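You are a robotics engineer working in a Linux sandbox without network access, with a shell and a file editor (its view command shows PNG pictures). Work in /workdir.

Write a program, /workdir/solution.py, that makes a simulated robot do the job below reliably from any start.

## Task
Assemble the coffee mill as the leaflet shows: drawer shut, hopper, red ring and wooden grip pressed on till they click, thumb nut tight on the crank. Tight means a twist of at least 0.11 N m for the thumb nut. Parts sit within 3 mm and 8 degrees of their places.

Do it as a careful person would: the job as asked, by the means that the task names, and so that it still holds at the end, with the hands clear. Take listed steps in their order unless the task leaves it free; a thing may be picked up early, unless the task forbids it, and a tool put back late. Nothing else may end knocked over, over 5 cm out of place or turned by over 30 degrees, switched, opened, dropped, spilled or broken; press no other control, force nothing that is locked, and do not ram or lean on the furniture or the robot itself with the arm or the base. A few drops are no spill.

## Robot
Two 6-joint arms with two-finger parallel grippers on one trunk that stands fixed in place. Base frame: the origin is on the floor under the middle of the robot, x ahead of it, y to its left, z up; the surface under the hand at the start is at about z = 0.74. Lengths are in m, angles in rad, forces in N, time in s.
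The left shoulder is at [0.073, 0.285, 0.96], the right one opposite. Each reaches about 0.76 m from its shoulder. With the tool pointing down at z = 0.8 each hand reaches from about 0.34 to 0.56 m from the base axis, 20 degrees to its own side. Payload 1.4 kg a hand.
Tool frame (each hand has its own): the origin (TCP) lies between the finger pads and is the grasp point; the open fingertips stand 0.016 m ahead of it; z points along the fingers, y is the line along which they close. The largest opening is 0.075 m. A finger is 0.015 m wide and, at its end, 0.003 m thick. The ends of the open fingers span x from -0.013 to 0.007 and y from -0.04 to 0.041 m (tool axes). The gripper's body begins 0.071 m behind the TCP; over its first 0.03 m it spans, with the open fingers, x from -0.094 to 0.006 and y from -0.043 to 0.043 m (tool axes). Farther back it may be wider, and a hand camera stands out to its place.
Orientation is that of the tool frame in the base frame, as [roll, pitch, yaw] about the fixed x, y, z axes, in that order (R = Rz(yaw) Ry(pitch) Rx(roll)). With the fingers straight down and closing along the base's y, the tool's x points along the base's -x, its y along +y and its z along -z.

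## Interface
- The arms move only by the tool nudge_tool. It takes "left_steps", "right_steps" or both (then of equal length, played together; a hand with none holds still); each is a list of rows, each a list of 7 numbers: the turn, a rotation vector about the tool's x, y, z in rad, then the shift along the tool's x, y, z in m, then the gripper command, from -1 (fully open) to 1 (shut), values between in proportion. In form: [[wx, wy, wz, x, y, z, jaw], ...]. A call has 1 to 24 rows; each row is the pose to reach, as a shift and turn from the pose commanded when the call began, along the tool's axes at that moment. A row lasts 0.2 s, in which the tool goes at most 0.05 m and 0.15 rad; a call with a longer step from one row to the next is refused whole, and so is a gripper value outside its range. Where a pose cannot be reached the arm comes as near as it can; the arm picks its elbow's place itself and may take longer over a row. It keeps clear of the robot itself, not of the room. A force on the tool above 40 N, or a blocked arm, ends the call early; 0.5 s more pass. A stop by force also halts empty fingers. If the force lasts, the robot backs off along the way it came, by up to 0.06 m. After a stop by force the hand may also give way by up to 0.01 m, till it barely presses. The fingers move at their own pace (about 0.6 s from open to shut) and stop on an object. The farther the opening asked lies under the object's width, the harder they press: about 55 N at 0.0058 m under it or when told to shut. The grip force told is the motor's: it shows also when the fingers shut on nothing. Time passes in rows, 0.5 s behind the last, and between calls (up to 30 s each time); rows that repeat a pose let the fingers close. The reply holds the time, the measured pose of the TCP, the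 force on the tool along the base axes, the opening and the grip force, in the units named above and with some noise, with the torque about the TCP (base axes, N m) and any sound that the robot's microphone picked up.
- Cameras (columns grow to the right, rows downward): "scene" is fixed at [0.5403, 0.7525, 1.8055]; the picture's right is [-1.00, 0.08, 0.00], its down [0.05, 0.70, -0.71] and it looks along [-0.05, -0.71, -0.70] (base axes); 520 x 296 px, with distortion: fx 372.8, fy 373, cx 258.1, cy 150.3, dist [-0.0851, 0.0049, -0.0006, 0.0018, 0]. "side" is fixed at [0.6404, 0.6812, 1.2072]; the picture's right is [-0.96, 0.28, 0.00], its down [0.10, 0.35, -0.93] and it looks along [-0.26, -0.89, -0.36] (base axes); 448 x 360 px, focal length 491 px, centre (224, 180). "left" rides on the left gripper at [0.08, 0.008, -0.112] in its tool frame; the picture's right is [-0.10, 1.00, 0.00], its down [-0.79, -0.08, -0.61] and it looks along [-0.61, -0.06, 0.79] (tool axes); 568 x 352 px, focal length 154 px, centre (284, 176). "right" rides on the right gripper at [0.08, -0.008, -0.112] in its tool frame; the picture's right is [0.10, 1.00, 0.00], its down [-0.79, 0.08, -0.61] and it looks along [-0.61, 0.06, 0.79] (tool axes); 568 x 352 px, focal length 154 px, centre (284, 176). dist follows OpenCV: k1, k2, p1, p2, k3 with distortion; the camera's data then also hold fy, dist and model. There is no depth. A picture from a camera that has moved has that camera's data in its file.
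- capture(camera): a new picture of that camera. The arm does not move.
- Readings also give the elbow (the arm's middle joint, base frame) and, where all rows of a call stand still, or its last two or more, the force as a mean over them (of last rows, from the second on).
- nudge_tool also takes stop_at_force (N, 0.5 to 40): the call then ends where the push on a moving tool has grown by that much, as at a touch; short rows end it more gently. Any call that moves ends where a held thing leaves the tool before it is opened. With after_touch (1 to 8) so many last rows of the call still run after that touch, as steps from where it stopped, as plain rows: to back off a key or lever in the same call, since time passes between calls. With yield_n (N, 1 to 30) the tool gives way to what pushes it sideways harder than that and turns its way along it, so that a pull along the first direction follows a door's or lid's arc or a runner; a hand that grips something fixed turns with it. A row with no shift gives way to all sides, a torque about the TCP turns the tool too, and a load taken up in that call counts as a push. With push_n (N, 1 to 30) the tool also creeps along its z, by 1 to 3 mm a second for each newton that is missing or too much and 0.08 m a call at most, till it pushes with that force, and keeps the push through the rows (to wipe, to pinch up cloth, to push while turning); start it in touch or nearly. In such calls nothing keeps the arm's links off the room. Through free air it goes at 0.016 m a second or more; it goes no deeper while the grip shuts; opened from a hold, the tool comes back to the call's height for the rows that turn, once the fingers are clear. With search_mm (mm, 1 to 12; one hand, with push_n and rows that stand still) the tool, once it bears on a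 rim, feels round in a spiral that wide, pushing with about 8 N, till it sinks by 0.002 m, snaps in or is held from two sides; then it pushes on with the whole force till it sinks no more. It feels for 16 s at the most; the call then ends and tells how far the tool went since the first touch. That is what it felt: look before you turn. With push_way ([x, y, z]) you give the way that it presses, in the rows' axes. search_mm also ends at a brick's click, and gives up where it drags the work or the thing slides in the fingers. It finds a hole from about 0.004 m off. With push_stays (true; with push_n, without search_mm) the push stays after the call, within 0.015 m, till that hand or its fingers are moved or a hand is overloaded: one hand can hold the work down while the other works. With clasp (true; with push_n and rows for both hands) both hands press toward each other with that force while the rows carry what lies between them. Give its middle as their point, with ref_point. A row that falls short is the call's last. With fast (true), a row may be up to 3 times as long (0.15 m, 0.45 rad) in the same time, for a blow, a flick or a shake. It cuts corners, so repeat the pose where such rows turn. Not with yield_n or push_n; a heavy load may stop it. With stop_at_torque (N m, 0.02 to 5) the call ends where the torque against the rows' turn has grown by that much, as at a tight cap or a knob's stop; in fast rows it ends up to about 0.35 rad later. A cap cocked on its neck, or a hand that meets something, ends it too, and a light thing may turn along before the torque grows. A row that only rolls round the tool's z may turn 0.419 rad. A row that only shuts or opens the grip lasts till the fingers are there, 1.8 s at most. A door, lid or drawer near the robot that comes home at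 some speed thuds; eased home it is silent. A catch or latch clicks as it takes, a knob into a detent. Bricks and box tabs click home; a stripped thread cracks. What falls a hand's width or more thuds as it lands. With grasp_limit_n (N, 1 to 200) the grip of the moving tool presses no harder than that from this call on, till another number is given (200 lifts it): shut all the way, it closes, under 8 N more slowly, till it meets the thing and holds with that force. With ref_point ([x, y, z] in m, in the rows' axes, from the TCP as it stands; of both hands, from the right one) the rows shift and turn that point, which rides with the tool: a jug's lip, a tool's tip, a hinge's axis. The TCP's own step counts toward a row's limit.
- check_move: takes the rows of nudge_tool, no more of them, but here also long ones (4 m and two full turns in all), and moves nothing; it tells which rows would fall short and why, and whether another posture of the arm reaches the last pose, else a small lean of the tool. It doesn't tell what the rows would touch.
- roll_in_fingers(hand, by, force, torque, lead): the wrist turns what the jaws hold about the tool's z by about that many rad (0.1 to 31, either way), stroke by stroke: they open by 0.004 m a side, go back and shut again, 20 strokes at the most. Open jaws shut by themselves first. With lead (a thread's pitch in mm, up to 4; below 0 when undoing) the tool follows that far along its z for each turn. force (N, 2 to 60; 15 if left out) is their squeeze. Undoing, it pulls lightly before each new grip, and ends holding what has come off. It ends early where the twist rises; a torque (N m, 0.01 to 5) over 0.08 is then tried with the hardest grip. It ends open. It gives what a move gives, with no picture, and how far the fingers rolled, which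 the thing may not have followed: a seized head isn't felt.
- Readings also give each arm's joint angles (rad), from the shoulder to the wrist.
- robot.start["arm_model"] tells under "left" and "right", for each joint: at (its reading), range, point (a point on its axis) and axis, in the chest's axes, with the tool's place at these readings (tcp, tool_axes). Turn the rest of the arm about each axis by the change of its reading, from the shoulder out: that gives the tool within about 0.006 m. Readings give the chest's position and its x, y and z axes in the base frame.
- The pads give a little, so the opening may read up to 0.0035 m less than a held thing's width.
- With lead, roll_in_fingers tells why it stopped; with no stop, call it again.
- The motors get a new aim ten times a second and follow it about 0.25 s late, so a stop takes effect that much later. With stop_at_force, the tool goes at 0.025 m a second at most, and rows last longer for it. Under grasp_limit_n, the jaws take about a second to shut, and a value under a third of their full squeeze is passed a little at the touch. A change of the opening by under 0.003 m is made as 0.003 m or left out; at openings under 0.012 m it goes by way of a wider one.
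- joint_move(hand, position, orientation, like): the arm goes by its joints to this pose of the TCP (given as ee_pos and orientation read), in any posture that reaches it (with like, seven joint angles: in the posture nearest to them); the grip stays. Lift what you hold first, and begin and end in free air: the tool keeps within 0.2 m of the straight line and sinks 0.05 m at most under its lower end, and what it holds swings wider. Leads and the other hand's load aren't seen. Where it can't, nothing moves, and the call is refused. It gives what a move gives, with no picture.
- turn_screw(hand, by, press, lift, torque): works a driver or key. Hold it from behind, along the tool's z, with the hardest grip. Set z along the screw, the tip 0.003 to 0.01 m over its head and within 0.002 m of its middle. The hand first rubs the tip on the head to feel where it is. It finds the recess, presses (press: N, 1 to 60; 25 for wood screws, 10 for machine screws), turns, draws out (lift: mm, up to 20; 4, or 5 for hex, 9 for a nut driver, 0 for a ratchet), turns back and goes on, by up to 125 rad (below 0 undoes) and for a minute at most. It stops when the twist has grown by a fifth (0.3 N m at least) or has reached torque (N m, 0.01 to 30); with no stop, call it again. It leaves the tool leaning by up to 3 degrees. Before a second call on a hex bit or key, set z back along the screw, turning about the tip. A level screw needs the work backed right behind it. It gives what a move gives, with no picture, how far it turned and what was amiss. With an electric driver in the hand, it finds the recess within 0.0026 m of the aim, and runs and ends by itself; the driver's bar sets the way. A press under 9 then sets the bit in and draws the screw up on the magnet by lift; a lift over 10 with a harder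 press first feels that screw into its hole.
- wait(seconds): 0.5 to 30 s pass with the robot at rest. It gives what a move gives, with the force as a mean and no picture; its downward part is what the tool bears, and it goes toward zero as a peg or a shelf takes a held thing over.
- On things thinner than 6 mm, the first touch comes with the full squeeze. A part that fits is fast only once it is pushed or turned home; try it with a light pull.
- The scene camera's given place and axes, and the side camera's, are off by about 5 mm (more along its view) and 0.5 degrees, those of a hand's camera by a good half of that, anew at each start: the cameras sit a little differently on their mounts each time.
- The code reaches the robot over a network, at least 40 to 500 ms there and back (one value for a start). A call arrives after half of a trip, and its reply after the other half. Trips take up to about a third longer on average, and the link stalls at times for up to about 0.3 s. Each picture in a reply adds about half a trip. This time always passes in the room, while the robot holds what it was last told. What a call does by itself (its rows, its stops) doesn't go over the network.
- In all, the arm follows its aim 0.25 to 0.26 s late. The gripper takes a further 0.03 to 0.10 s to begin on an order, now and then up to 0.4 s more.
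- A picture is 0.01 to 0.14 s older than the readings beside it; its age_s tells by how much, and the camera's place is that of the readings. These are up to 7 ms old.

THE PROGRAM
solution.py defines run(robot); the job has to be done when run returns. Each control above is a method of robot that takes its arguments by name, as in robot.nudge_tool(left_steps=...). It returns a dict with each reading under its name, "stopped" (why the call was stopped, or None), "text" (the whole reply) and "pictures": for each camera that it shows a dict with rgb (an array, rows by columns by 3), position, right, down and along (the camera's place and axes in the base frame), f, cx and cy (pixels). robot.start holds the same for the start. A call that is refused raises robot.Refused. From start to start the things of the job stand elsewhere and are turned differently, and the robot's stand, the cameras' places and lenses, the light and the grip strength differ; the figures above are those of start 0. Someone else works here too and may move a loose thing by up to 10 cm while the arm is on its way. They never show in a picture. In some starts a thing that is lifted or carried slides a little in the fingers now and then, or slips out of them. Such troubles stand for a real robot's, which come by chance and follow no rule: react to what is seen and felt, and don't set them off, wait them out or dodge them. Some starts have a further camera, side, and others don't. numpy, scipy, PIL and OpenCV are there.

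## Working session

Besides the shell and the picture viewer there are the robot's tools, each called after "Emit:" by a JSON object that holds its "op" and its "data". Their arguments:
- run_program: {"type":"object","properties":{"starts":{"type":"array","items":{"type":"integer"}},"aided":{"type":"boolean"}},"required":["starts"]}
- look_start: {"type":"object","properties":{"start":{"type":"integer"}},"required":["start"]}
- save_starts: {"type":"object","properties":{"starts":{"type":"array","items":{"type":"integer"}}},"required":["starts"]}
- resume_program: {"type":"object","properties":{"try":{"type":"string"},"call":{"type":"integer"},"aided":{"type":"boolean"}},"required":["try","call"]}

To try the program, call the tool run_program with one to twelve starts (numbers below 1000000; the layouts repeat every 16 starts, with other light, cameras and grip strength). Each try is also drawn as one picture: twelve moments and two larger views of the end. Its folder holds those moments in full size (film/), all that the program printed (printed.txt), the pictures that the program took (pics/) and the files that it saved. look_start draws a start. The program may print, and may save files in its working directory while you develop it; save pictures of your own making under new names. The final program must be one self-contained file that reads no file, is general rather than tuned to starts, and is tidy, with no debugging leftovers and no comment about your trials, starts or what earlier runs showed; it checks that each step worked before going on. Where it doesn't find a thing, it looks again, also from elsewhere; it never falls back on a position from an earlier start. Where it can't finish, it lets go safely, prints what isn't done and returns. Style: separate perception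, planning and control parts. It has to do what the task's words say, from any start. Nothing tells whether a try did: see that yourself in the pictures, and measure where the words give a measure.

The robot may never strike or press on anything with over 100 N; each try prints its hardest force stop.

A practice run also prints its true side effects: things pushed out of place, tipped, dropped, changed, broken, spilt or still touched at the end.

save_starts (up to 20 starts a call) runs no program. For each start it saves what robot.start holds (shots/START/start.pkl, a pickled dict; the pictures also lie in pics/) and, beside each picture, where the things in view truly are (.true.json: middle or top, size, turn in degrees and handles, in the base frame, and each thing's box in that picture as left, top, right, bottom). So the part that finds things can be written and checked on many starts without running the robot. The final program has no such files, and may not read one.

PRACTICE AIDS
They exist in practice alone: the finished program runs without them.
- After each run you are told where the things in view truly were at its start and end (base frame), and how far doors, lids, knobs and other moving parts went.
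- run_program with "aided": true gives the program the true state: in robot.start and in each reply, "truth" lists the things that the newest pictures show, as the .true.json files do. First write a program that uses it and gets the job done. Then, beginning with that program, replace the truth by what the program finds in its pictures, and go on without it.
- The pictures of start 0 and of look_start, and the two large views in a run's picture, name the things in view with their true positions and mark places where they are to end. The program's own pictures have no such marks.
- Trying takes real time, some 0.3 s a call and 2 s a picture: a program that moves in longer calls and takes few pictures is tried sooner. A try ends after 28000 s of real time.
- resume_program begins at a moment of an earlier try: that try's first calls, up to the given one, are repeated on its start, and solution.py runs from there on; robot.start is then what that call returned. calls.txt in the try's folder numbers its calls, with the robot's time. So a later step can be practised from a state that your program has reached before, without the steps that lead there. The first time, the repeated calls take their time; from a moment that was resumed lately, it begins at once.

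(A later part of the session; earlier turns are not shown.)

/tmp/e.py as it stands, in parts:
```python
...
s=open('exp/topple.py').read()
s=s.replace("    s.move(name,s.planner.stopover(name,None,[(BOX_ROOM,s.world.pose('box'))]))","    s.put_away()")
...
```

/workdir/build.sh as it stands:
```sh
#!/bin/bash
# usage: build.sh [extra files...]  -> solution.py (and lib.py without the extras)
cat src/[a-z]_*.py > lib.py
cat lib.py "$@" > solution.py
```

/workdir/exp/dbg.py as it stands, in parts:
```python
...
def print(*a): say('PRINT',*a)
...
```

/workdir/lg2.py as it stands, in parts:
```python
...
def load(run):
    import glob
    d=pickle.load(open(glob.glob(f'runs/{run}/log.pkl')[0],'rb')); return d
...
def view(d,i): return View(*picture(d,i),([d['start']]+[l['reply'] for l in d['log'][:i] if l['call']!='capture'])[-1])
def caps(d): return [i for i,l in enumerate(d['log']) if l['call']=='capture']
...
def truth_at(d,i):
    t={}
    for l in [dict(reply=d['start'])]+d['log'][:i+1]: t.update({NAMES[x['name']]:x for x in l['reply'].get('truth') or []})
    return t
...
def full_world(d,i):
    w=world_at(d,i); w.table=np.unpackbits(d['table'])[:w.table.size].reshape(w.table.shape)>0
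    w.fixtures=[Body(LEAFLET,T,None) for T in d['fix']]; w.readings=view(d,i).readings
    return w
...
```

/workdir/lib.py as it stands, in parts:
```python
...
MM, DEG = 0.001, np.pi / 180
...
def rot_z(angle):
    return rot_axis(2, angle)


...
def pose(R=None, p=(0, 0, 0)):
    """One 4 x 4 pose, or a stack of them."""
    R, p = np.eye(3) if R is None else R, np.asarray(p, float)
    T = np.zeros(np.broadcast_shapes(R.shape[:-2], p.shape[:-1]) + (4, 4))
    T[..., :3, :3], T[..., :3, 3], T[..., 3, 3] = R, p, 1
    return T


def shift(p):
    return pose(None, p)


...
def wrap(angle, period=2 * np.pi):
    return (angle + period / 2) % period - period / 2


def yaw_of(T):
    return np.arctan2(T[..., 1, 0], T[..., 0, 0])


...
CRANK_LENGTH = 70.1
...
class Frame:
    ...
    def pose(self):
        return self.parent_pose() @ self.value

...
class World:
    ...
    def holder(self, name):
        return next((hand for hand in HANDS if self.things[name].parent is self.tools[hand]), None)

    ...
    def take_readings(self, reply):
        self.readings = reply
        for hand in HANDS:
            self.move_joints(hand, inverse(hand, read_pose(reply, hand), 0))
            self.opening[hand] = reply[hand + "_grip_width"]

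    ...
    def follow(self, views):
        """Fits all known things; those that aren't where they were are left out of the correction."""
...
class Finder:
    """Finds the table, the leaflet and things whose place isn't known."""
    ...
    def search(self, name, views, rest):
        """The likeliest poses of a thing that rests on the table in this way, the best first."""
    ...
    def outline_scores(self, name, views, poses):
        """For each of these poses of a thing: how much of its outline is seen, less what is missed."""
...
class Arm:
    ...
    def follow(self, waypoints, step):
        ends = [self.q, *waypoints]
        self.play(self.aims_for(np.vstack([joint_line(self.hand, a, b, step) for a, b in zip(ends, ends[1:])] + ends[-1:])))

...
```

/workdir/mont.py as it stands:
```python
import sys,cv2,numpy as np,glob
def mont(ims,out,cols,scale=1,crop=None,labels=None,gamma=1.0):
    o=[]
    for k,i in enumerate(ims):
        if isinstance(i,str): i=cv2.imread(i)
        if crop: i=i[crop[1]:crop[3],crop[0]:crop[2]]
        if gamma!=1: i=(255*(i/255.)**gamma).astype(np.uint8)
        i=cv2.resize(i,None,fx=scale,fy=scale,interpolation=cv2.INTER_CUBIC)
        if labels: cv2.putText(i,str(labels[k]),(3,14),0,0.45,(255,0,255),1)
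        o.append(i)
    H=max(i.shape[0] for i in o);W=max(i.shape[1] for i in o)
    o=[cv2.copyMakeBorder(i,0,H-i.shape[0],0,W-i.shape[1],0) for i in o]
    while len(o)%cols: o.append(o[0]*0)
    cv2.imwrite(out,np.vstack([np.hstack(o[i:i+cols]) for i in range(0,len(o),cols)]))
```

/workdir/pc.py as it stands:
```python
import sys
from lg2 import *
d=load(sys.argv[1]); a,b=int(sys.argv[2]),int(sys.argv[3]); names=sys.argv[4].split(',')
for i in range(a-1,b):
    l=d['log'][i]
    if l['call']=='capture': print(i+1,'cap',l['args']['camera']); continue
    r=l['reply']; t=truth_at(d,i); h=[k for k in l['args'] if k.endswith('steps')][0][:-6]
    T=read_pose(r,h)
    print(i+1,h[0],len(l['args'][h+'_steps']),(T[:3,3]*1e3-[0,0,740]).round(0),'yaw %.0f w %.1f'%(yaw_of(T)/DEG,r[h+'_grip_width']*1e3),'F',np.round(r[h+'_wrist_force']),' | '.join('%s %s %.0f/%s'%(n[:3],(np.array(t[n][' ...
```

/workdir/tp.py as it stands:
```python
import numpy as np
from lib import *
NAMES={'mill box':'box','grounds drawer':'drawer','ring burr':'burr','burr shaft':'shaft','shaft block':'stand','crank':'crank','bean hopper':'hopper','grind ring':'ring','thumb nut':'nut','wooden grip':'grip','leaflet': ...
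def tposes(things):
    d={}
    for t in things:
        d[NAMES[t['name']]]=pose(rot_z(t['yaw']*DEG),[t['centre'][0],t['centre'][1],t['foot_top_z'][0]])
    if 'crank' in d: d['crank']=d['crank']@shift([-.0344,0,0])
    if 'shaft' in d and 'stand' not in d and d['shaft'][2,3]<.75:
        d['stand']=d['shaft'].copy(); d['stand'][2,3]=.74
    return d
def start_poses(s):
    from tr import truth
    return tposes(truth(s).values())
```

```bash
cd /workdir && python pc.py 040_start52 355 374 crank,shaft | cut -c1-170; cat t16.py; cat src/b_shapes.py
```

```text
355 cap left
356 r 8 [317.  45. 206.] yaw -153 w 10.9 F [1. 2. 4.] cra [337.  40. 194.] -152/1 | sha [307.  22. 120.] -151/0
357 r 24 [315.  43. 204.] yaw -153 w 10.9 F [-2. -1.  0.] cra [336.  38. 193.] -153/2 | sha [307.  22. 120.] -151/0
358 r 14 [320.  40. 204.] yaw -153 w 10.9 F [-2. -1.  0.] cra [342.  34. 193.] -153/2 | sha [307.  22. 120.] -151/0
359 r 14 [316.  41. 204.] yaw -153 w 10.9 F [-2. -2. -0.] cra [338.  35. 193.] -153/2 | sha [307.  22. 120.] -151/0
360 r 17 [323.  42. 204.] yaw -153 w 10.9 F [-2. -2. -2.] cra [344.  36. 193.] -153/2 | sha [307.  22. 120.] -151/0
361 r 17 [319.  41. 204.] yaw -154 w 10.9 F [ 2.  1. -0.] cra [341.  35. 193.] -153/2 | sha [307.  22. 120.] -151/0
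362 r 23 [324.  44. 204.] yaw -153 w 10.9 F [-3. -2. -1.] cra [346.  38. 193.] -153/3 | sha [307.  22. 120.] -150/0
363 r 23 [311.  46. 201.] yaw -154 w 10.9 F [-2. -0.  0.] cra [330.  42. 189.] -153/3 | sha [307.  22. 120.] -154/1
364 r 8 [311.  47. 192.] yaw -153 w 10.9 F [0. 2. 4.] cra [331.  43. 180.] -152/3 | sha [307.  22. 120.] -153/1
365 r 8 [311.  47. 192.] yaw -153 w 10.9 F [-0.  2.  8.] cra [330.  43. 181.] -152/2 | sha [307.  22. 120.] -153/1
366 r 24 [311.  47. 192.] yaw -153 w 10.9 F [-2. -0. -0.] cra [331.  43. 180.] -153/3 | sha [307.  22. 120.] -152/1
367 r 14 [311.  47. 191.] yaw -154 w 10.9 F [-3. -2. -0.] cra [331.  43. 180.] -153/3 | sha [307.  22. 120.] -152/1
368 r 14 [311.  47. 192.] yaw -154 w 10.9 F [0. 2. 1.] cra [331.  42. 180.] -153/3 | sha [307.  22. 120.] -151/1
369 r 17 [326.  47. 193.] yaw -154 w 10.9 F [-3. -4. -2.] cra [348.  41. 182.] -153/2 | sha [307.  22. 120.] -158/0
370 r 17 [316.  51. 193.] yaw -154 w 10.9 F [-1.  0. -2.] cra [337.  47. 181.] -153/1 | sha [307.  22. 120.] -160/1
371 r 23 [327.  46. 192.] yaw -153 w 10.9 F [-3. -5. -2.] cra [349.  39. 181.] -153/3 | sha [307.  22. 120.] -164/0
372 r 23 [311.  48. 190.] yaw -154 w 10.9 F [-3. -0. -0.] cra [330.  45. 179.] -153/3 | sha [307.  22. 120.] -164/1
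373 r 6 [317.  45. 210.] yaw -153 w 10.9 F [-3. -2. -3.] cra [336.  41. 198.] -152/3 | sha [307.  22. 120.] -164/0
374 r 4 [316.  46. 210.] yaw -153 w 10.9 F [1. 2. 0.] cra [337.  41. 199.] -152/2 | sha [307.  22. 120.] -164/0
# t16.py name size_mm draw RUN:from:to[:n] ... : best views
import sys
from lg2 import *
name=sys.argv[1]; size=float(sys.argv[2])*1e-3; draw=int(sys.argv[3]); ims=[];lab=[]
for a in sys.argv[4:]:
    r,lo,hi,*n=a.split(':'); d=load(r); got=[]
    for i in caps(d):
        if not int(lo)<=i<int(hi): continue
        c=np.array(truth_at(d,i)[name]['centre']); w=world_at(d,i); v=view(d,i); v.pose=w.cameras[v.camera].pose
        c=c+err(w,truth_at(d,i),'stand')*1e-3*[1,1,0]
        if v.covers(v.project(c[None]),15)[0]: got.append((v.focal[0]/norm(v.local(c[None]))[0],i,v,w,c))
    seen=set();k=0
    for s,i,v,w,c in sorted(got,key=lambda g:-g[0]):
        key=(v.camera,round(s/20))
        if key in seen or k>=int(n[0] if n else 2): continue
        seen.add(key);k+=1; half=v.focal[0]/v.local(c[None])[0,2]*size
        ims.append(cv2.resize(crop(v,w,c,half,90/half,draw),(180,180))); lab.append('%d %s'%(i,v.camera))
mont(ims,'v/a.png',7,labels=lab)
# ======================================================================================
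# Geometry: the things and the hands (origin in the middle of the foot, z up)
# ======================================================================================

CRANK_LENGTH = 70.1
SHAPES = {
    "box": Shape(
        block(63.7, 63.7, (0.5, 9.8), WALNUT, 2.3),
        block((-54, -33.2), 54, (9.8, 72), CHERRY, 0.5),
        block((33.2, 54), 54, (9.8, 72), CHERRY, 0.5),
        block(33.2, 54, (50.3, 72), CHERRY),
        block(33.2, (45, 54), (9.8, 50.3), CHERRY),
        block(58, 58, (72, 84.4), LID, 2.3),
        Lathe([(19.9, 84.4), (27.4, 84.4), (27.4, 95.9), (19.9, 95.9)], IRON, slot=11)),
    "drawer": Shape(
        block((-31.7, -28.3), (-32.8, 59.2), (0, 39.6), BEECH, 0.5),
        block((28.3, 31.7), (-32.8, 59.2), (0, 39.6), BEECH, 0.5),
        block(28.3, (55.5, 59.2), (0, 39.6), BEECH, 0.5),
        block(28.3, (-32.8, -29.4), (0, 39.6), BEECH, 0.5),
        block(28.3, (-29.4, 55.5), (0, 4.5), BEECH),
        block(38.3, (-41, -32.8), (0.3, 45.4), WALNUT, 1),
        Lathe([(0, -59.8), (7.3, -59.8), (8.6, -57.5), (8.6, -52.4), (3.7, -48.9), (3.7, -41), (0, -41)],
              BRASS, (0, 0, 24.9), rot_x(-np.pi / 2))),
    "burr": Shape(
        Lathe([(13.6, 0.5), (18.8, 0.5), (18.8, 19.9), (13.6, 19.9)], STEEL),
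        Lathe([(12.5, 0.5), (13.6, 0.5), (13.6, 19.9)], IRON),
        block((-25.6, -18), 3.9, (0.5, 9.6), STEEL),
        block((18, 25.6), 3.9, (0.5, 9.6), STEEL),
        shade=[drum(12.5, (0.5, 1), IRON)]),
    "shaft": Shape(
        drum(3.9, (0, 19.2), STEEL),
        Lathe([(0, 19.2), (12.2, 19.2), (4.9, 46.1), (0, 46.1)], IRON),
        drum(3.9, (46.1, 99.8), STEEL),
        block(2.6, 2.6, (99.8, 110.5), STEEL),
        Lathe([(0, 110.5), (2.2, 110.5), (2.2, 121.5), (1.5, 123.4), (0, 123.4)], STEEL)),
    "stand": Shape(block(27.3, 27.3, (0.5, 24.1), WALNUT, 2.3)),
    "hopper": Shape(
        Lathe([(0, 0.5), (30.7, 0.5), (29.6, 20.6), (45.8, 51.5), (42.6, 52.6), (14, 24), (0, 24)], BRASS),
        block(44.5, 4.6, (51.8, 56.2), IRON),
        drum(8.8, (48, 61.1), IRON)),
    "ring": Shape(Lathe([(4.3, 0.3), (14.9, 0.3), (14.9, 13), (4.3, 13)], RED)),
    "crank": Shape(
        drum(9, (0.3, 10), IRON),
        drum(7.8, (0.3, 10), IRON, (CRANK_LENGTH, 0, 0)),
        block((0, CRANK_LENGTH), 5.6, (3.7, 8.6), IRON),
        drum(2.9, (10, 23.5), STEEL, (CRANK_LENGTH, 0, 0))),
    "nut": Shape(Lathe([(0, 0.3), (11.8, 0.3), (11.8, 11.6), (9.9, 16.5), (5, 18.6), (0, 19)], BRASS),
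                 drum(3, (0.2, 1), IRON)),
    "grip": Shape(Lathe([(0, 0.3), (10.8, 0.3), (10.8, 15.7), (14.8, 24), (13.9, 31), (6, 36.3), (0, 36)], CHERRY)),
}
WEIGHT = {"box": 8.6, "drawer": 0.6, "burr": 0.8, "shaft": 0.7, "hopper": 1.5, "ring": 0.1, "crank": 0.5, "nut": 0.4,
          "grip": 0.1}
ROUND, TWO_ENDED = ("shaft", "ring", "nut", "grip"), ("burr", "hopper")
SHAFT_IN_STAND = shift([0, 0, 5 * MM])

# How parts come to rest when they fall over (degrees): the lean, the spins that look different,
# and the lean at which the part has to be let go to tip back to the rest before.
Rest = namedtuple("Rest", "lean spins tipping")
TOPPLED = {"shaft": [(95.6, [0], 0)], "hopper": [(73.5, [0, 45, 90, 135], 6)], "grip": [(80.5, [0], 12)],
           "ring": [(90, [0], 22)], "nut": [(90, [0], 22), (180, [0], 98)], "burr": [(90, [55, 90, 125], 22), (180, [0], 106)],
           "crank": [(90, [90, -90], 52), (170, [180], 76)]}
RESTS = {name: [Rest(*(np.multiply(angles, DEG) for angles in rest)) for rest in [(0, [0], 0), *TOPPLED.get(name, [])]]
         for name in SHAPES}


def nearest_rest(name, lean):
    return min(RESTS[name], key=lambda rest: abs(rest.lean - lean))


def foot_height(name, R):
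    """How high the origin is when the thing touches a plane with these axes."""
    return -(R[..., 2, :] @ SHAPES[name].corners.T).min(-1) * (lean_of(R) > 0.01)


def resting(name, lean=0.0, spin=0.0):
    """The pose in which a thing rests on a plane, with its middle over the origin."""
    R = rot_y(lean) @ rot_z(spin)
    return pose(R, (R @ SHAPES[name].middle) * [-1, -1, 0] + np.multiply.outer(foot_height(name, R), UP))


def settled(name, T):
    """The pose that a thing takes when it is let go on the table at T."""
    R = rot_exp(unit(np.cross(UP, T[:3, 2])) * (nearest_rest(name, lean_of(T)).lean - lean_of(T))) @ T[:3, :3]
    return pose(R, [*T[:2, 3], TABLE_Z + foot_height(name, R)])


# The leaflet leans back from its lower edge. Its pictures: to the right and up from the middle of that edge.
LEAFLET_SLOPE = rot_x(62 * DEG)
LEAFLET = Shape(Hull([(x, y, z) for x in (-215, 215) for y, z in ((-5, 0), (140, 272), (195, 0))], TABLE))
LEAFLET_PICTURES = [[(-153, 220), (-52, 219), (49, 206), (149, 209)], [(-150, 122), (-50, 111), (51, 120), (157, 104)],
                    [(-176, 25), (-23, 38), (124, 49)]]

# Cross-sections of a finger: z, then x of its front and back, then y of its inside and outside.
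FINGER_SECTIONS = [(16, 5.5, -3, 0.4, 3.1), (0, 5.9, -13.7, -0.4, 5.3), (-20, 7.4, -31.3, 0.8, 9.6),
                   (-42, 6.7, -48.8, 1.7, 19.8), (-58, 8.3, -76, 2.3, 24.3)]


def finger_shape(side):
    rims = [[(x, side * y, z) for x in (front, back) for y in ys] for z, front, back, *ys in FINGER_SECTIONS]
    return Shape(*[Hull(a + b, FINGER) for a, b in zip(rims, rims[1:])],
                 block((-93, 7), (side * 3, side * 24), (-70, -57), ROBOT))


FINGERS = {side: finger_shape(side) for side in (-1, 1)}
PALM = Shape(block((-96, 2), 46, (-94, -66), ROBOT), drum(33, (-200, -94), ROBOT, (-44, 0, 0)),
             block((-92, -70), 20, (-115, -94), ROBOT))
HAND_CAMERA = Shape(block((-15, 85), 14, (-134, -122), ROBOT), block((80, 109), 22, (-143, -114), ROBOT))
WRIST_MOTORS = Shape(block((-35, 108), 40, (-35, 90), ROBOT))
LIMB = Shape(drum(45, (-40, 295), ROBOT))
TRUNK = Shape(block((-100, 150), 430, (810, 900), ROBOT), drum(35, (900, 1500), ROBOT),
              drum(55, (900, 1010), ROBOT, (60, 300, 0)), drum(55, (900, 1010), ROBOT, (60, -300, 0)))


def hand_shapes(tool, opening):
    """Both fingers, the palm and the camera, for one or many tool poses."""
    half = np.multiply.outer(opening, [0, 0.5, 0])
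    return [(shape, tool @ shift(side * half)) for side, shape in FINGERS.items()] + [(PALM, tool), (HAND_CAMERA, tool)]
```

```bash
cd /workdir && cat > t36.py <<'E'
# hub offset (true) from the shaft axis at every arm call while the crank is being fitted
import sys,glob,re
from lg2 import *
for run in sorted(glob.glob('runs/'+sys.argv[1])):
    run=run[5:]
    try: d=load(run)
    except Exception: continue
    t=open('runs/'+run+'/out.txt').read()
    al=[int(x) for x in re.findall(r'(\d+)   aligned \[.*?\] crank',t)]; ins=[(int(a),b) for a,b in re.findall(r'(\d+)   inserted left (\S+) crank',t)]
    for a,(b,left) in zip(al,ins):
        o=[]
        for i in range(a-1,b):
            T=truth_at(d,i); c,s=T['crank'],T['shaft']; y=c['yaw']*DEG; u=np.array([np.cos(y),np.sin(y)]); v=np.array([-u[1],u[0]])
            h=np.array(c['centre'][:2])+u*0.03445-s['centre'][:2]
            o.append('(%.1f %.1f z%.0f)'%(h@u*1e3,h@v*1e3,c['foot_top_z'][0]*1e3-740))
        print(run[4:],left,len(o),' '.join(o[:int(sys.argv[2])]))
E
python t36.py '040_*' 7;python t36.py '039_*' 7
```

```text
start40 0.9 5 (68.1 -0.4 z186) (69.4 -0.0 z174) (69.4 -0.0 z164) (69.4 -0.0 z160) (68.4 -1.1 z160)
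start42 0.1 4 (68.9 -0.5 z186) (69.9 -0.2 z175) (68.9 -0.5 z165) (69.9 -0.2 z160)
start46 0.7 5 (68.6 0.6 z187) (68.5 -0.4 z174) (68.6 0.6 z163) (67.5 -0.3 z160) (67.6 1.3 z160)
start47 0.0 4 (68.9 -0.1 z186) (69.2 0.9 z175) (69.2 0.9 z164) (69.2 0.9 z159)
start48 1.0 5 (68.7 0.4 z186) (67.7 0.2 z174) (68.7 0.4 z165) (68.7 0.4 z159) (69.6 0.7 z160)
start49 0.8 5 (69.4 0.1 z186) (68.2 -0.6 z175) (68.2 -0.6 z165) (68.2 -0.6 z160) (69.2 -0.2 z160)
start50 0.2 4 (67.7 1.0 z187) (67.7 0.4 z175) (68.4 -0.4 z164) (68.4 -0.4 z160)
start51 0.6 5 (68.9 -0.5 z186) (68.9 -0.5 z177) (68.7 0.4 z165) (68.9 -0.5 z160) (68.7 0.4 z160)
start52 7.4 18 (-0.9 -0.5 z186) (-0.5 -1.8 z181) (1.3 -1.1 z180) (-2.2 5.2 z180) (0.9 2.5 z180) (-4.9 4.3 z180) (-1.7 3.9 z180)
start52 7.4 18 (-0.5 -1.8 z186) (-1.4 -1.3 z181) (1.3 -0.5 z180) (-2.6 4.3 z180) (0.9 0.3 z180) (-4.0 3.9 z180) (0.9 2.5 z180)
start52 21.4 9 (-0.0 -0.9 z186) (-1.0 -2.7 z181) (3.6 -0.6 z180) (-2.1 3.6 z179) (0.5 -0.0 z180) (-4.4 3.0 z179) (0.5 1.6 z179)
start52 21.8 9 (-0.0 -0.9 z186) (-1.4 -0.7 z181) (2.3 1.3 z180) (-0.9 3.4 z180) (0.9 0.8 z180) (-3.1 5.7 z179) (1.4 1.1 z179)
start52 20.9 10 (-0.5 -1.8 z187) (-1.4 -1.3 z181) (-1.8 -2.2 z181) (0.9 0.8 z181) (0.5 2.2 z180) (0.9 0.8 z180) (-3.1 3.4 z180)
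start52 21.2 9 (-0.5 -1.2 z187) (-1.0 -2.1 z181) (0.9 0.8 z181) (-0.8 1.8 z180) (0.5 -0.0 z180) (-3.1 3.4 z179) (0.5 -0.0 z180)
start52 21.3 10 (0.4 -2.3 z187) (-1.9 -1.6 z181) (-1.4 -0.7 z181) (0.9 0.8 z181) (-1.8 0.0 z181) (-0.9 -0.5 z180) (-2.6 2.7 z179)
start52 21.0 9 (-0.5 -1.2 z186) (-1.4 -0.7 z181) (1.8 0.4 z181) (-0.9 -0.5 z181) (-0.0 -0.9 z181) (-4.0 2.3 z180) (0.9 -1.4 z180)
start52 20.8 10 (0.4 -1.7 z186) (-1.9 -1.6 z181) (-1.9 -1.6 z181) (0.9 0.8 z181) (-2.7 0.5 z181) (-1.3 0.9 z180) (-4.9 0.5 z181)
start52 21.6 10 (-0.5 -1.2 z187) (-2.4 -2.5 z181) (-2.8 -3.3 z181) (1.3 0.1 z181) (-3.2 -2.0 z181) (-0.1 -2.6 z180) (-5.9 -0.5 z180)
start52 21.2 10 (0.4 -1.7 z187) (-1.9 -1.6 z181) (-1.9 -1.6 z181) (2.7 0.5 z181) (-0.0 -0.3 z181) (0.4 -1.7 z181) (-5.4 -0.3 z180)
start52 21.6 9 (-0.1 -2.6 z187) (-2.4 -2.5 z181) (1.3 0.1 z181) (-1.3 1.5 z180) (-0.5 -1.2 z181) (-5.9 -0.5 z180) (-1.0 -2.1 z181)
start53 0.3 4 (68.4 -0.8 z186) (69.6 -0.1 z174) (69.6 -0.1 z164) (68.7 0.2 z160)
start40 0.5 4 (68.9 -0.3 z186) (68.9 -0.3 z175) (68.9 -0.3 z165) (68.9 -0.3 z160)
start41 0.5 5 (69.5 0.4 z187) (69.4 -0.6 z173) (69.4 -0.6 z161) (69.4 -0.6 z160) (69.4 -0.6 z160)
start42 1.1 5 (68.9 -0.5 z186) (68.0 -0.8 z175) (68.0 -0.8 z163) (68.9 -0.5 z160) (68.0 -0.8 z159)
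start43 1.1 5 (69.2 -0.3 z186) (69.2 -0.3 z175) (69.2 -0.3 z165) (69.2 -0.3 z160) (68.4 1.0 z160)
start44 0.6 5 (68.4 -0.0 z186) (68.4 -0.0 z174) (68.4 -0.0 z162) (69.1 0.7 z160) (68.4 -0.8 z160)
start45 0.8 5 (68.9 0.3 z187) (67.6 -0.1 z177) (68.4 -0.6 z165) (67.6 -0.1 z160) (68.9 0.9 z160)
start46 0.5 5 (68.4 -0.6 z186) (67.5 0.4 z175) (68.4 -0.6 z164) (67.5 0.4 z160) (68.5 -0.0 z160)
start47 0.1 4 (68.2 -0.6 z186) (68.2 -0.6 z175) (68.2 -0.6 z165) (68.4 0.4 z159)
```

```bash
cd /workdir && cat src/d_finding.py
```

```text
# ======================================================================================
# Perception: finding things by their colours
# ======================================================================================

Find = namedtuple("Find", "score pose")
SEARCH_YAWS = {"box": range(0, 90, 10), "drawer": range(0, 360, 15), "hopper": range(0, 180, 15),
               "stand": range(0, 90, 15), "crank": range(0, 360, 12), "burr": range(0, 180, 15)}
PATCH_STEPS, DRAWING = np.arange(-30, 31) / 14, np.s_[12:-12, 12:-12]


def disc(radius):
    return cv2.getStructuringElement(cv2.MORPH_ELLIPSE, (2 * radius + 1,) * 2)


def correlate(image, pattern):
    return cv2.matchTemplate(image.astype(np.float32), pattern.astype(np.float32), cv2.TM_CCORR)


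class Patch:
    """The piece of a view round one spot, to be compared with drawings of a thing."""

    def __init__(self, view, centre, radius, others):
        self.eye, self.centre = view.pose[:3, 3], centre
        axes = limb_pose(self.eye, centre)[:3, :2]
        self.points = centre + radius * np.stack(np.meshgrid(PATCH_STEPS, PATCH_STEPS), -1) @ axes.T
        cell = norm(np.diff(view.project(self.points[30, 30:32]), axis=0))[0] + 1e-6
        self.blur = np.hypot(0.7, min(0.7 / cell, 3))
        self.free = view.shows(self.points, others)
        self.worth = self.free[20:41, 20:41].mean() ** 2 * min(cell, 1.5)
        self.seen = colour_code(cv2.GaussianBlur(view.tints_at(self.points), (0, 0), 0.7)) * self.free[..., None]

    def compare(self, bodies):
        """How much of the colours these bodies explain (1: all, 0: no more than the bare table), and after what shift."""
        rays = unit(self.points[DRAWING] - self.eye)
        material = cast(bodies, self.eye, rays.reshape(-1, 3))[1].reshape(rays.shape[:2])
        drawn = colour_code(cv2.GaussianBlur(TINT[material], (0, 0), self.blur))
        near = cv2.dilate((material != TABLE).astype(np.uint8), disc(4))
        power = (drawn ** 2).sum(-1)
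        gain = 2 * correlate(self.seen, drawn) - correlate((self.seen ** 2).sum(-1), near)
        scores = gain / (0.85 * correlate(self.free, power) + 0.15 * power.sum() + 1e-6)
        row, column = np.unravel_index(scores.argmax(), scores.shape)
        ray = self.points[row + 18, column + 18] - self.eye
        return scores.max(), self.eye + ray * (self.centre[2] - self.eye[2]) / min(ray[2], -1e-3) - self.centre


class Streaks:
    """The lines in some views that no known thing accounts for. The shiny shaft has no colour to go by, but is one."""

    # Marks along and beside the shaft (mm), and how much a line there speaks for it.
    ALONG, BESIDE, WEIGHT = np.transpose([*((z, 0, 1) for z in (4, 50, 64, 78, 92, 106, 119)), (-12, 0, -1), (134, 0, -1),
                                          *((z, y, weight) for z, weight in ((27, 0.7), (96, -0.7)) for y in (-10, 10))])

    def __init__(self, views, things):
        self.grains = {}
        for view in views:
            pixels = np.stack(np.meshgrid(*(np.arange(1, size, 3) for size in view.size)), -1)
            free = cast(things + view.robot, view.pose[:3, 3], view.rays(pixels.reshape(-1, 2)))[2] < 0
            free = cv2.erode(cv2.resize(free.reshape(pixels.shape[:2]).astype(np.float32), tuple(view.size)), disc(4))
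            self.grains[view] = np.dstack([view.grain * free[..., None], free])

    def at(self, view, points):
        """Grain and weight at these points; nearer views count for more."""
        seen = cv2.remap(self.grains[view], view.project(points).astype(np.float32), None, cv2.INTER_LINEAR)
        return seen * np.minimum(view.focal[0] / norm(points - view.pose[:3, 3]) / 450, 1)[..., None] ** 2

    def strength(self, points):
        seen = [self.at(view, points) for view in self.grains]
        return sum(norm(s[..., :2]) for s in seen) / (sum(s[..., 2] for s in seen) + 0.5)

    def scores(self, poses):
        """For each of these poses of the shaft: how well it shows as a line (1: plainly). One view alone counts for little."""
        axis, counts = apply(poses, np.outer(self.ALONG * MM, UP)), []
        for view in self.grains:
            beside = unit(np.cross(poses[:, :3, 2], axis[:, 0] - view.pose[:3, 3]))
            seen = self.at(view, axis + self.BESIDE[:, None] * MM * beside[:, None])
            x, y = unit(np.diff(view.project(axis[:, :2]), axis=1)).transpose(2, 0, 1)
            along = np.maximum(seen[..., 0] * (x * x - y * y) + seen[..., 1] * 2 * x * y, 0)
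            counts.append([along @ self.WEIGHT, seen[..., 2] @ self.WEIGHT.clip(0)])
        counts = np.array(counts)
        shown, possible = counts.sum(0) - 0.7 * np.take_along_axis(counts, counts[:, :1].argmax(0)[None], 0)[0]
        return 1.7 * shown / (possible + 2)


class Finder:
    """Finds the table, the leaflet and things whose place isn't known."""

    def __init__(self, world):
        self.world = world

    def votes(self, views, height):
        """For each cell over the table: in how many views it is bare, and in how many something unknown is there."""
        points, bare, taken = TABLE_GRID + height * UP, 0, 0
        for view in views:
            shown, plain = view.shows(points, self.world.thing_bodies()), is_bare(view.tints_at(points))
            bare, taken = bare + (shown & plain), taken + (shown & ~plain)
        return bare, taken

    def map_table(self, views):
        bare, taken = self.votes(views, 0)
        _, labels = cv2.connectedComponents(cv2.morphologyEx((bare > taken).astype(np.uint8), cv2.MORPH_OPEN, disc(3)))
        top = np.pad(labels == np.bincount(labels[labels > 0], minlength=2).argmax(), 40).astype(np.uint8)
        self.world.table = cv2.erode(cv2.dilate(top, disc(30)), disc(33))[40:-40, 40:-40] > 0

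    def trim_table(self, views):
        """A wall may have the table's colour: cuts the map along every long, straight edge that lies beyond all things."""
        world = self.world
        shown = np.array([view.shows(TABLE_GRID, world.thing_bodies()) for view in views])
        strange = sum(norm(colour_code(view.tints_at(TABLE_GRID))).clip(0, 0.5) * part for view, part in zip(views, shown))
        slopes = np.stack(np.gradient(cv2.GaussianBlur(strange / shown.sum(0).clip(1), (0, 0), 1)), -1)
        cells = cv2.erode(shown.any(0).astype(np.uint8), disc(4)) > 0
        places = np.array([BETWEEN_ARMS, *(world.pose(name)[:2, 3] for name in world.known)])
        edges = []
        for way in rot_z(np.arange(360) * DEG)[:, :2, 0]:
            start = (places @ way).max() + 5 * CELL
            beyond = np.round((TABLE_GRID[cells, :2] @ way - start) / CELL).astype(int)
            lengths = np.bincount(beyond.clip(0), (slopes[cells] @ way / 0.015 - 1).clip(0, 1) * (beyond > 0) * CELL)
            sharp = lengths - (np.roll(lengths, 4) + np.roll(lengths, -4)) / 2
            edges.append((sharp.max(), way, start + sharp.argmax() * CELL))
        for length, way, distance in edges:
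            if length >= max(0.4, *(other for other, other_way, _ in edges if way @ other_way > 0.8)):
                world.table &= TABLE_GRID[..., :2] @ way < distance - 15 * MM

    def find_leaflet(self, views):
        """Looks for the place at which its pictures are dark and the gaps between them light."""
        rows = [np.array(row) for row in LEAFLET_PICTURES]
        marks = np.vstack(rows + [(row[1:] + row[:-1]) / 2 + [0, 12] for row in rows])
        signs = np.where(np.arange(len(marks)) < sum(map(len, rows)), 1, -1.5)
        marks = np.c_[marks, np.zeros(len(marks))] * MM @ LEAFLET_SLOPE.T

        def best_of(direction, distance, turn):
            places = pose(rot_z(direction)) @ pose(rot_z(turn - np.pi / 2), np.outer(distance, [1, 0, 0]) + TABLE_Z * UP)
            scores = np.zeros(len(places))
            for some in batches(np.arange(len(places)), 20000):
                for view in views:
                    tints = view.tints_at(apply(places[some], marks))
                    scores[some] += np.clip(2.5 * (0.9 - tints[..., 2]), 0, 1) @ signs
            k = scores.argmax()
            return scores[k], places[k], (direction[k], distance[k], turn[k])

        found = best_of(*grid(np.arange(-1.3, 1.3, 0.025), np.arange(0.5, 1, 0.02), np.arange(-0.6, 0.61, 0.1)))[2]
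        fine = np.linspace(-1, 1, 11)
        score, place, _ = best_of(*grid(*(at + span * fine for at, span in zip(found, (0.03, 0.03, 0.12)))))
        self.world.fixtures = [Body(LEAFLET, place, None)] if score > 3 * len(views) else []

    def spots(self, views):
        """The middles of unknown things on the table, and how thick each is."""
        bare, taken = self.votes(views, 8 * MM)
        thickness = cv2.distanceTransform((taken > 1.5 * bare).astype(np.uint8), cv2.DIST_L2, 5)
        thickness = cv2.GaussianBlur(thickness, (0, 0), 1.5)
        in_reach = np.min([norm(TABLE_GRID[..., :2] - ARM_BASE[hand][:2]) for hand in HANDS], axis=0) < 0.82
        peaks = (thickness >= cv2.dilate(thickness, disc(4))) & (thickness > 0.3) & self.world.table & in_reach
        return TABLE_GRID[peaks], thickness[peaks] * CELL

    def weigh(self, name, views, poses):
        """The best of these poses for a thing and its riders, shifted to where the best views show it."""
        world, shape = self.world, SHAPES[name]
        group = world.group(name)
        riders = [(SHAPES[other], inv(world.pose(name)) @ world.pose(other)) for other in group]
        centre = apply(poses, shape.middle[None]).mean((0, 1))
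        patches = [Patch(view, centre, shape.radius, world.thing_bodies(group)) for view in views]
        patches = sorted([p for p in patches if p.worth > 0.03], key=lambda p: -p.worth)[:4]
        if not patches:
            return Find(np.nan, poses[0])
        worth = np.array([p.worth for p in patches])
        results = [[p.compare([(s, T @ on) for s, on in riders]) for p in patches] for T in poses]
        scores = np.array([[max(score, -0.5) for score, _ in row] for row in results]) @ worth / worth.sum()
        best = scores.argmax()
        return Find(scores[best], shift(np.median([way for _, way in results[best]], axis=0)) @ poses[best])

    def search(self, name, views, rest):
        """The likeliest poses of a thing that rests on the table in this way, the best first."""
        shape = SHAPES[name]
        yaws = np.array(range(0, 360, 15) if np.sin(rest.lean) > 0.1 else SEARCH_YAWS.get(name, [0])) * DEG
        rests = resting(name, rest.lean, rest.spins)

        def best_at(spot, yaws, rests):
            return self.weigh(name, views, np.vstack([pose(rot_z(yaws), [*spot[:2], TABLE_Z]) @ T for T in rests]))

        def ranked(finds):
            return sorted([find for find in finds if find.score > 0], key=lambda find: -find.score)

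        rough = ranked(best_at(spot, yaws[::2], rests[:1]) for spot, thickness in zip(*self.spots(views))
                       if 0.25 * shape.half[:2].min() < thickness + 2 * MM < 1.3 * shape.radius)
        return ranked(best_at(apply(find.pose, shape.middle), yaws, rests) for find in rough[:3])

    def search_shaft(self, views):
        """The likeliest poses of the dropped shaft: back in its stand, lying, or leaning on something with either end."""
        shape, things, random = SHAPES["shaft"], self.world.thing_bodies(), np.random.default_rng(0)
        streaks, in_stand = Streaks(views, things), self.world.pose("stand") @ SHAFT_IN_STAND

        def poses(x, y, yaw, lean):
            R = rot_z(yaw) @ rot_y(lean)
            return pose(R, np.c_[np.c_[x, y] - 75 * MM * R[:, :2, 2], TABLE_Z + foot_height("shaft", R)])

        finds = [Find(streaks.scores(in_stand[None])[0] + 0.15, in_stand)]
        for lean, leans in ((RESTS["shaft"][1].lean, False), (60 * DEG, True), (80 * DEG, True), (109 * DEG, True)):
            strength = streaks.strength(TABLE_GRID + apply(resting("shaft", lean), 75 * MM * UP) * UP) * self.world.table
            cell, yaw = grid(strength.argsort(None)[-250:], np.arange(0, 360, 4) * DEG)
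            guesses = np.c_[TABLE_GRID.reshape(-1, 3)[cell.astype(int), :2], yaw, np.full(len(yaw), lean)]
            guesses = guesses[streaks.scores(poses(*guesses.T)).argsort()[-600:]]
            for scatter in np.outer([1, 0.8, 0.5, 0.3, 0], [6 * MM, 6 * MM, 3 * DEG, 3 * DEG * leans]):
                tried = poses(*guesses.T)
                gap = gaps([(shape, tried)], things, 30 * MM)
                scores = streaks.scores(tried) - 30 * np.maximum(-gap, gap * leans)
                guesses = np.repeat(guesses[scores.argsort()[-15:]], 40, axis=0) + scatter * random.normal(size=(600, 4))
            finds.append(Find(scores.max(), tried[scores.argmax()]))
        return finds

    def search_all(self, name, views, each=3):
        """The likeliest poses for each way in which a thing can rest."""
        if name == "shaft":
            return self.search_shaft(views)
        return [find for rest in RESTS[name] for find in self.search(name, views, rest)[:each]]

    def outline_scores(self, name, views, poses):
        """For each of these poses of a thing: how much of its outline is seen, less what is missed."""
        world, group = self.world, self.world.group(name)
        others, scores = world.thing_bodies(group), np.zeros(len(poses))
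        for (k, T), view in itertools.product(enumerate(poses), views):
            bodies = [Body(SHAPES[part], T @ inv(world.pose(name)) @ world.pose(part), None) for part in group]
            line = outline(view, bodies + others + view.robot, range(len(group)))
            if len(line.pixels):
                offset, clarity = find_edges(view, line, np.full(len(line.pixels), 2.5))
                scores[k] += (clarity / (1 + (offset / 2) ** 2) - 0.25).sum()
        return scores

    def best_turn(self, name, views, turns, margin=0.0, droop=0.0):
        """Of these turns about the thing's axis: the pose in which its outline is best seen, by a margin over the first."""
        poses = self.world.pose(name) @ pose(rot_z(turns) @ rot_y(droop))
        scores = self.outline_scores(name, views, poses)
        scores = (2 * scores + np.roll(scores, 1) + np.roll(scores, -1)) / 4
        return poses[scores.argmax() if scores.max() > scores[0] + margin else 0]

    def quarter_turn(self, views):
        """The turn that the box's pose needs for its front to be the side with the dark opening."""
        box, turns = self.world.pose("box"), pose(rot_z(np.arange(4) * np.pi / 2))
        marks = np.array([(-15, -54.5, 42), (0, -54.5, 42), (15, -54.5, 42), (-44, -54.5, 36), (44, -54.5, 36)]) * MM
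        points, darkness = apply(box @ turns, marks), np.zeros(4)
        for view in views:
            faced = -((box @ turns)[:, :3, 1] * unit(view.pose[:3, 3] - points[:, 1])).sum(1) > 0.35
            faced &= view.shows(points, self.world.thing_bodies(["box"])).all(1)
            light = np.log(view.tints_at(points)[..., 0] + 0.05)
            darkness += faced * (light[:, 3:].min(1) - light[:, :3].mean(1) - 0.15)
        return turns[darkness.argmax()]


# ======================================================================================
# Perception: looking
# ======================================================================================

HARDLY_SEEN, SURELY_SEEN, CHANCE_EDGES = 0.4, 0.7, 5
POSSIBLE, LIKELY, PLAIN, CERTAIN = 0.45, 0.6, 0.7, 0.8
LANDMARKS, SMALL_THINGS = ("box", "hopper", "drawer"), ("stand", "ring", "nut", "grip", "crank", "burr", "shaft")


class Lookout:
    """Takes pictures and keeps the belief in step with them."""

    def __init__(self, robot, world):
        self.robot, self.world, self.finder = robot, world, Finder(world)
        self.fixed_cameras = [name for name in world.cameras if name not in HANDS]
        self.matches = {}

    def shoot(self, *cameras):
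        return [View(name, self.robot.capture(camera=name)["pictures"][name], self.world.readings) for name in cameras]

    def look(self, *cameras):
        """Follows the known things in new pictures, also if they have slid a little, and forgets those that are gone."""
        world, views = self.world, self.shoot(*cameras)
        before = world.save()
        self.matches = world.follow(views)
        for name in SHAPES:
            if self.matches.get(name, 1) < SURELY_SEEN and (world.holder(name) or name in world.loose()):
                unmoved = world.save()
                world.restore(before)
                world.loosen(name, spread(3, 4, 5, 5) if world.holder(name) else spread(6, 0, 0, 6))
                loosened, matches = world.save(), world.follow(views)
                if matches.get(name, 0) > max(self.matches[name] + 0.12, 0.6):
                    before, self.matches = loosened, matches
                else:
                    world.restore(unmoved)
        for name in world.loose():
            if self.matches.get(name, 1) < HARDLY_SEEN and self.is_gone(name, views):
                world.forget(name)
        return views

    def near_views(self, name, views):
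        """The views that show the thing's place large and free, the largest first."""
        world, shape = self.world, SHAPES[name]
        centre, others = apply(world.pose(name), shape.middle[None]), world.thing_bodies(world.group(name))
        marks = apply(world.pose(name), shape.feelers)
        sizes = {view: view.focal[0] * shape.radius / norm(view.pose[:3, 3] - centre[0]) for view in views
                 if view.covers(view.project(centre), 20)[0] and view.shows(marks, others).mean() > 0.5}
        return dict(sorted(sizes.items(), key=lambda item: -item[1]))

    def is_gone(self, name, views):
        if max(self.near_views(name, views).values(), default=0) < 11:
            return False
        place = self.world.pose(name)
        find = self.finder.weigh(name, views, place[None])
        return self.matches[name] < 0.2 or find.score < 0.25 or norm(find.pose[:3, 3] - place[:3, 3]) > 6 * MM

    def mend_spin(self, name, views, margin=0.0):
        """Lugs and bridge are small marks on round things: tries all the ways in which they may point. True if it turns them."""
        if name not in TWO_ENDED:
            return False
        frame, best = self.world.things[name], self.finder.best_turn(name, views, np.arange(0, 180, 6) * DEG, margin)
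        turn = wrap(yaw_of(inv(frame.pose) @ best), np.pi)
        if turned := abs(turn) > 9 * DEG:
            frame.value = frame.value @ pose(rot_z(turn))
            self.world.loosen(name, np.r_[0, 0, 0, 5 * DEG * np.abs(frame.value[:3, 2])])
            self.review(views)
        return turned

    def review(self, views):
        """Fits the belief to earlier pictures; tells how well each thing matched in most of them."""
        now, matches = self.world.readings, {}
        for view in views:
            self.world.take_readings(view.readings)
            for name, match in self.world.follow([view]).items():
                matches.setdefault(name, []).append(match)
        self.world.take_readings(now)
        return {name: np.median(values) for name, values in matches.items()}

    def take_stock(self, views):
        """First bearings. The big things are found in single pictures; they bring the cameras into line for the rest."""
        world, finder = self.world, self.finder
        world.put("shaft", SHAFT_IN_STAND, spread(0.5, 0.3, 0.7, 3), world.things["stand"])
        world.forget("stand")
        self.review(views)
        finder.map_table(views)
        for name in LANDMARKS:
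            best, source = Find(POSSIBLE, None), None
            for view in views:
                for find in finder.search(name, [view], RESTS[name][0])[:1] if best.score < CERTAIN else []:
                    best, source = (find, view) if find.score > best.score else (best, source)
            if source:
                world.put(name, best.pose, spread(8, 0.1, 0.02, 8))
                if self.review([source] + views).get(name, 0) < WELL_SEEN:
                    world.forget(name)
        finder.find_leaflet(views)
        finder.map_table(views)
        self.face_box(views)
        self.locate(views, LIKELY, upright=True)
        finder.trim_table(views)

    def face_box(self, views):
        if "box" in self.world.known:
            self.world.things["box"].value = self.world.pose("box") @ self.finder.quarter_turn(views)

    def locate(self, views, least, upright=False):
        """Looks for the missing things in these pictures."""
        world = self.world
        for name in LANDMARKS + SMALL_THINGS:
            if name in world.missing():
                finds = self.finder.search(name, views, RESTS[name][0]) if upright else self.finder.search_all(name, views)
                unfound = world.save()
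                best, belief = least, unfound
                for find in sorted(finds, key=lambda find: -find.score)[:5]:
                    if (find.score + 1) / 2 > best:
                        score = self.try_find(name, views, find)
                        best, belief = (score, world.save()) if score > best else (best, belief)
                        world.restore(unfound)
                world.restore(belief)

    def try_find(self, name, views, find):
        """Believes the thing to be where its colours are; tells how well colours and outline agree with that."""
        world, place, lean = self.world, find.pose, np.sin(lean_of(find.pose))
        if name in ("box", "stand"):
            turn = yaw_of(world.pose(name)) - yaw_of(place)
            place = place @ pose(rot_z(turn - wrap(turn, np.pi / 2)))
        world.put(name, place, spread(5, 0.1 + 0.8 * lean, 0.02 + 6 * lean, 8))
        near = list(self.near_views(name, views))[:5]
        self.review(near[::-1])
        self.mend_spin(name, near[:2])
        match = self.review(near[:3]).get(name, find.score)
        return (find.score + match) / 2 - 0.05 * (lean_of(place) > 0.1) if match > HARDLY_SEEN else 0

    def reconsider(self, name, views):
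        """Tries the ways in which a part may lie, also end for end, and keeps that in which its outline is best seen."""
        world, finder = self.world, self.finder
        self.review(views)
        places = [world.pose(name)]
        world.forget(name)
        unfound = world.save()
        beliefs = {CHANCE_EDGES: unfound}
        places += [find.pose for find in finder.search_all(name, views, 1) if find.score > 0.2]
        for place in places:
            pivot = shift(apply(place, SHAPES[name].middle))
            for turn in (0, np.pi) if name == "crank" or np.sin(lean_of(place)) > 0.1 else (0,):
                world.restore(unfound)
                self.try_find(name, views, Find(0, pivot @ pose(rot_z(turn)) @ inv(pivot) @ place))
                beliefs[finder.outline_scores(name, views, [world.pose(name)])[0]] = world.save()
        world.restore(beliefs[max(beliefs)])
```

```bash
cd /workdir && cat lg2.py; grep -h "crank e-t" runs/0[2-4]*/out.txt | grep -o "yaw -\?1[5-8][0-9]" | sort | uniq -c; grep -l "crank e-t .* yaw -\?1[5-8][0-9] " runs/0[2-4]*/out.txt; ls runs/*/log.pkl | wc -l
```

```text
import pickle,cv2,numpy as np
from tp import *
from mont import mont
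np.set_printoptions(precision=2,suppress=True,linewidth=200)
def load(run):
    import glob
    d=pickle.load(open(glob.glob(f'runs/{run}/log.pkl')[0],'rb')); return d
def picture(d,i):
    (c,p),=d['log'][i]['reply']['pictures'].items()
    return c,{**p,'rgb':cv2.imdecode(p['rgb'],1)}
def view(d,i): return View(*picture(d,i),([d['start']]+[l['reply'] for l in d['log'][:i] if l['call']!='capture'])[-1])
def caps(d): return [i for i,l in enumerate(d['log']) if l['call']=='capture']
def world_at(d,i):
    w=World(d['start']); s=d['log'][i]['world']
    for f,(p,v) in zip(w.frames,s['frames']): f.parent=None if p is None else w.frames[p]; f.value=v
    n=len(s['cov']); w.cov[:n,:n]=s['cov']; w.known=set(s['known']); w.opening=dict(s['opening'])
    for h in HANDS: w.links[h].q=s['q'][h]
    return w
def crop(v,w,centre,half=45,scale=4,draw=False,gamma=.6):
    v.pose=w.cameras[v.camera].pose
    c=v.project(np.array([centre]))[0]
    up=v.project(np.array([centre])+[0,0,.01])[0]-c; a=np.degrees(np.arctan2(up[0],-up[1]))
    M=cv2.getRotationMatrix2D(tuple(map(float,c)),float(a),scale); M[:,2]+=half*scale-c
    im=cv2.warpAffine((255*np.clip(v.image[...,::-1]/255,0,1)**gamma).astype(np.uint8),M,(int(2*half*scale),)*2,flags=cv2.INTER_CUBIC)
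    if draw:
        bodies=w.thing_bodies()+w.robot_bodies(v.camera)
        line=outline(v,bodies,[k for k,b in enumerate(bodies) if b.frame])
        if len(line.pixels):
          off,cl=find_edges(v,line,np.full(len(line.pixels),2.5)); f=lambda p:tuple((M[:,:2]@p+M[:,2]).round().astype(int))
          for p,n,o,c in zip(line.pixels,line.normals,off,cl):
            if draw>1 and c>.15: cv2.line(im,f(p),f(p+n*o*3),(0,0,255))
            cv2.circle(im,f(p),1 if scale>3 else 0,(0,255,0) if c>.15 else (255,0,0),-1)
    return im
def truth_at(d,i):
    t={}
    for l in [dict(reply=d['start'])]+d['log'][:i+1]: t.update({NAMES[x['name']]:x for x in l['reply'].get('truth') or []})
    return t
def strip(run,calls,name,half=45,scale=3,draw=0,out='v/a.png',cols=4,point=None):
    d=load(run) if isinstance(run,str) else run; ims=[];lab=[]
    for i in calls:
        if d['log'][i]['call']!='capture': continue
        w=world_at(d,i); v=view(d,i); t=truth_at(d,i)
        c=point if point is not None else t[name]['centre'] if name in t else apply(w.pose(name),SHAPES[name].middle)
        ims.append(crop(v,w,np.array(c),half,scale,draw)); lab.append('%d %s'%(i+1,v.camera))
    mont(ims,out,cols,labels=lab)
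def full_world(d,i):
    w=world_at(d,i); w.table=np.unpackbits(d['table'])[:w.table.size].reshape(w.table.shape)>0
    w.fixtures=[Body(LEAFLET,T,None) for T in d['fix']]; w.readings=view(d,i).readings
    return w
def groups(d,first=28):
    g=[]
    for i in caps(d):
        if i<first: continue
        if g and g[-1][-1]==i-1 and np.array_equal(d['log'][i]['world']['cov'],d['log'][i-1]['world']['cov']) and d['log'][i]['world']['known']==d['log'][i-1]['world']['known']: g[-1].append(i)
        else: g.append([i])
    return g
def err(w,t,name):
    T=w.pose(name); c=apply(T,SHAPES[name].middle)
    return (c-t[name]['centre'])*1e3
def aims_at(d,upto):
    """commanded joints after call number upto"""
    m=max((m for m in d['marks'].values() if m['call']<=upto),key=lambda m:m['call'])
    T={h:forward(h,m['arms'][h][0]) for h in HANDS}; jaw={h:m['arms'][h][2] for h in HANDS}
    for l in d['log'][m['call']:upto]:
        for h in HANDS:
            if h+'_steps' in l['args']:
                r=l['args'][h+'_steps'][-1]; T[h]=T[h]@pose(rot_exp(r[:3]),r[3:6]); jaw[h]=r[6]
                if l['reply']['stopped']: T[h]=read_pose(l['reply'],h)
    return {h:inverse(h,T[h]) for h in HANDS},jaw,{h:m['arms'][h][1] for h in HANDS}
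      1 yaw -150
      1 yaw -153
      1 yaw -154
      2 yaw -155
      1 yaw -156
      1 yaw -157
      4 yaw -158
      2 yaw -162
      3 yaw -163
      5 yaw -164
      1 yaw -166
      2 yaw -167
      1 yaw -169
      1 yaw -176
     15 yaw -178
     31 yaw -179
      1 yaw -180
      2 yaw 151
      1 yaw 158
      1 yaw 160
      4 yaw 175
      1 yaw 177
      1 yaw 180
runs/025_start13/out.txt
runs/025_start3/out.txt
runs/025_start9/out.txt
runs/039_start41/out.txt
runs/040_start49/out.txt
runs/040_start52/out.txt
56
```

```bash
cd /workdir && ./build.sh exp/dbg.py >/dev/null; cat > t37.py <<'E'
# crank end-for-end discrimination at the looks before the grasp and at the fitting
import sys,glob,re
from lg2 import *
REV=shift([CRANK_LENGTH*MM,0,0])@pose(rot_z(np.pi))
for run in sorted(sum([glob.glob('runs/'+a+'/log.pkl') for a in sys.argv[1:]],[])):
    run=run[5:-8]; d=load(run); t=open('runs/'+run+'/out.txt').read()
    m=re.search(r'(\d+) PICK crank (\w+)',t)
    if not m: continue
    a=int(m[1]); b=int(re.search(r'(\d+)   aligned \[.*?\] crank',t)[1]); o=[]
    for i in caps(d):
        if not a<=i<b: continue
        w=full_world(d,i); v=view(d,i); w.take_readings(v.readings); w.follow([v])
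        if 'crank' not in w.known: continue
        T=w.pose('crank'); e=wrap(yaw_of(T)-truth_at(d,i)['crank']['yaw']*DEG)/DEG
        s=Finder(w).outline_scores('crank',[v],[T,T@REV])
        if abs(e)>90: s=s[::-1]
        o.append('%s%s%s %.0f/%.0f'%(v.camera[0],'H' if w.holder('crank') else '','*' if abs(e)>90 else '',*s))
    print(run,m[2],' '.join(o[:9]))
E
python t37.py '040_*' '039_*' '026_*'
```

```text
039_start40 right r 61/44 r 68/36 rH 34/10 rH 38/11 r 61/41 l 57/52 l 52/44 l 68/56 l 0/0
039_start41 right r 61/41 r 64/33 rH 37/12 r 111/63 r 88/36 r 63/40 r 62/35 rH 34/13 rH 29/9
039_start42 right r 57/40 r 64/35 rH 35/12 rH 33/12 lH 55/53 rH 30/12 lH 55/49 rH 31/12 lH 56/48
039_start43 right r 59/44 r 61/37 r 95/40 r 73/41 r 60/40 r 60/36 rH 36/11 rH 29/13 lH 64/53
039_start44 right r 61/39 r 55/30 rH 33/12 rH 31/11 lH 71/56 rH 30/9 lH 65/52 rH 32/11 lH 66/57
039_start45 left l 71/48 l 73/47 lH 57/35 lH 28/19 rH 87/70 lH 18/8 rH 86/69 lH 19/9 rH 84/69
039_start46 right r 80/56 r 79/53 rH 63/39 rH 34/16 lH 55/46 rH 29/13 lH 56/45 rH 28/13 lH 56/44
039_start47 right r 68/44 r 67/44 rH 53/35 rH 17/9 lH 72/55 rH 13/3 lH 78/60 rH 13/2 lH 75/62
040_start40 right r 64/42 r 66/40 rH 34/10 rH 38/11 r 61/44 l 57/51 l 49/41 l 68/58 l 0/0
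040_start42 right r 58/38 r 66/36 rH 36/12 rH 33/12 lH 59/52 rH 30/11 lH 56/45 rH 29/11 lH 59/49
040_start46 right r 77/56 r 79/51 rH 61/41 rH 33/16 lH 58/54 rH 30/14 lH 63/55
040_start47 right r 68/49 r 66/43 rH 55/35 r 84/34 r 98/56 r 68/46 r 69/44 rH 55/30 rH 16/7
040_start48 right r 71/50 r 73/45 rH 61/38 rH 19/6 lH 69/54 rH 17/4 lH 65/55 rH 15/3 lH 68/57
040_start49 right r 79/58 r 82/55 rH 63/40 r 78/48 r 91/66 r 53/37 r 36/26 rH 29/17 rH 29/17
040_start50 left l 82/57 l 83/55 lH 64/43 lH 35/22 rH 83/66 lH 31/19 rH 75/57
040_start51 left l 58/53 l 63/50 lH 35/20 lH 36/21 l 64/53 l 57/37 l 61/32 lH 36/17 lH 35/16
040_start52 right r* 53/42 r* 55/42 rH* 28/15 rH* 20/13 lH* 70/60 rH* 23/11 lH* 66/53 rH* 20/11 lH* 67/57
040_start53 right r 54/36 r 51/30 rH 33/10 rH 24/7 lH 76/63 rH 24/6 lH 74/61 rH 23/7 lH 73/62
```

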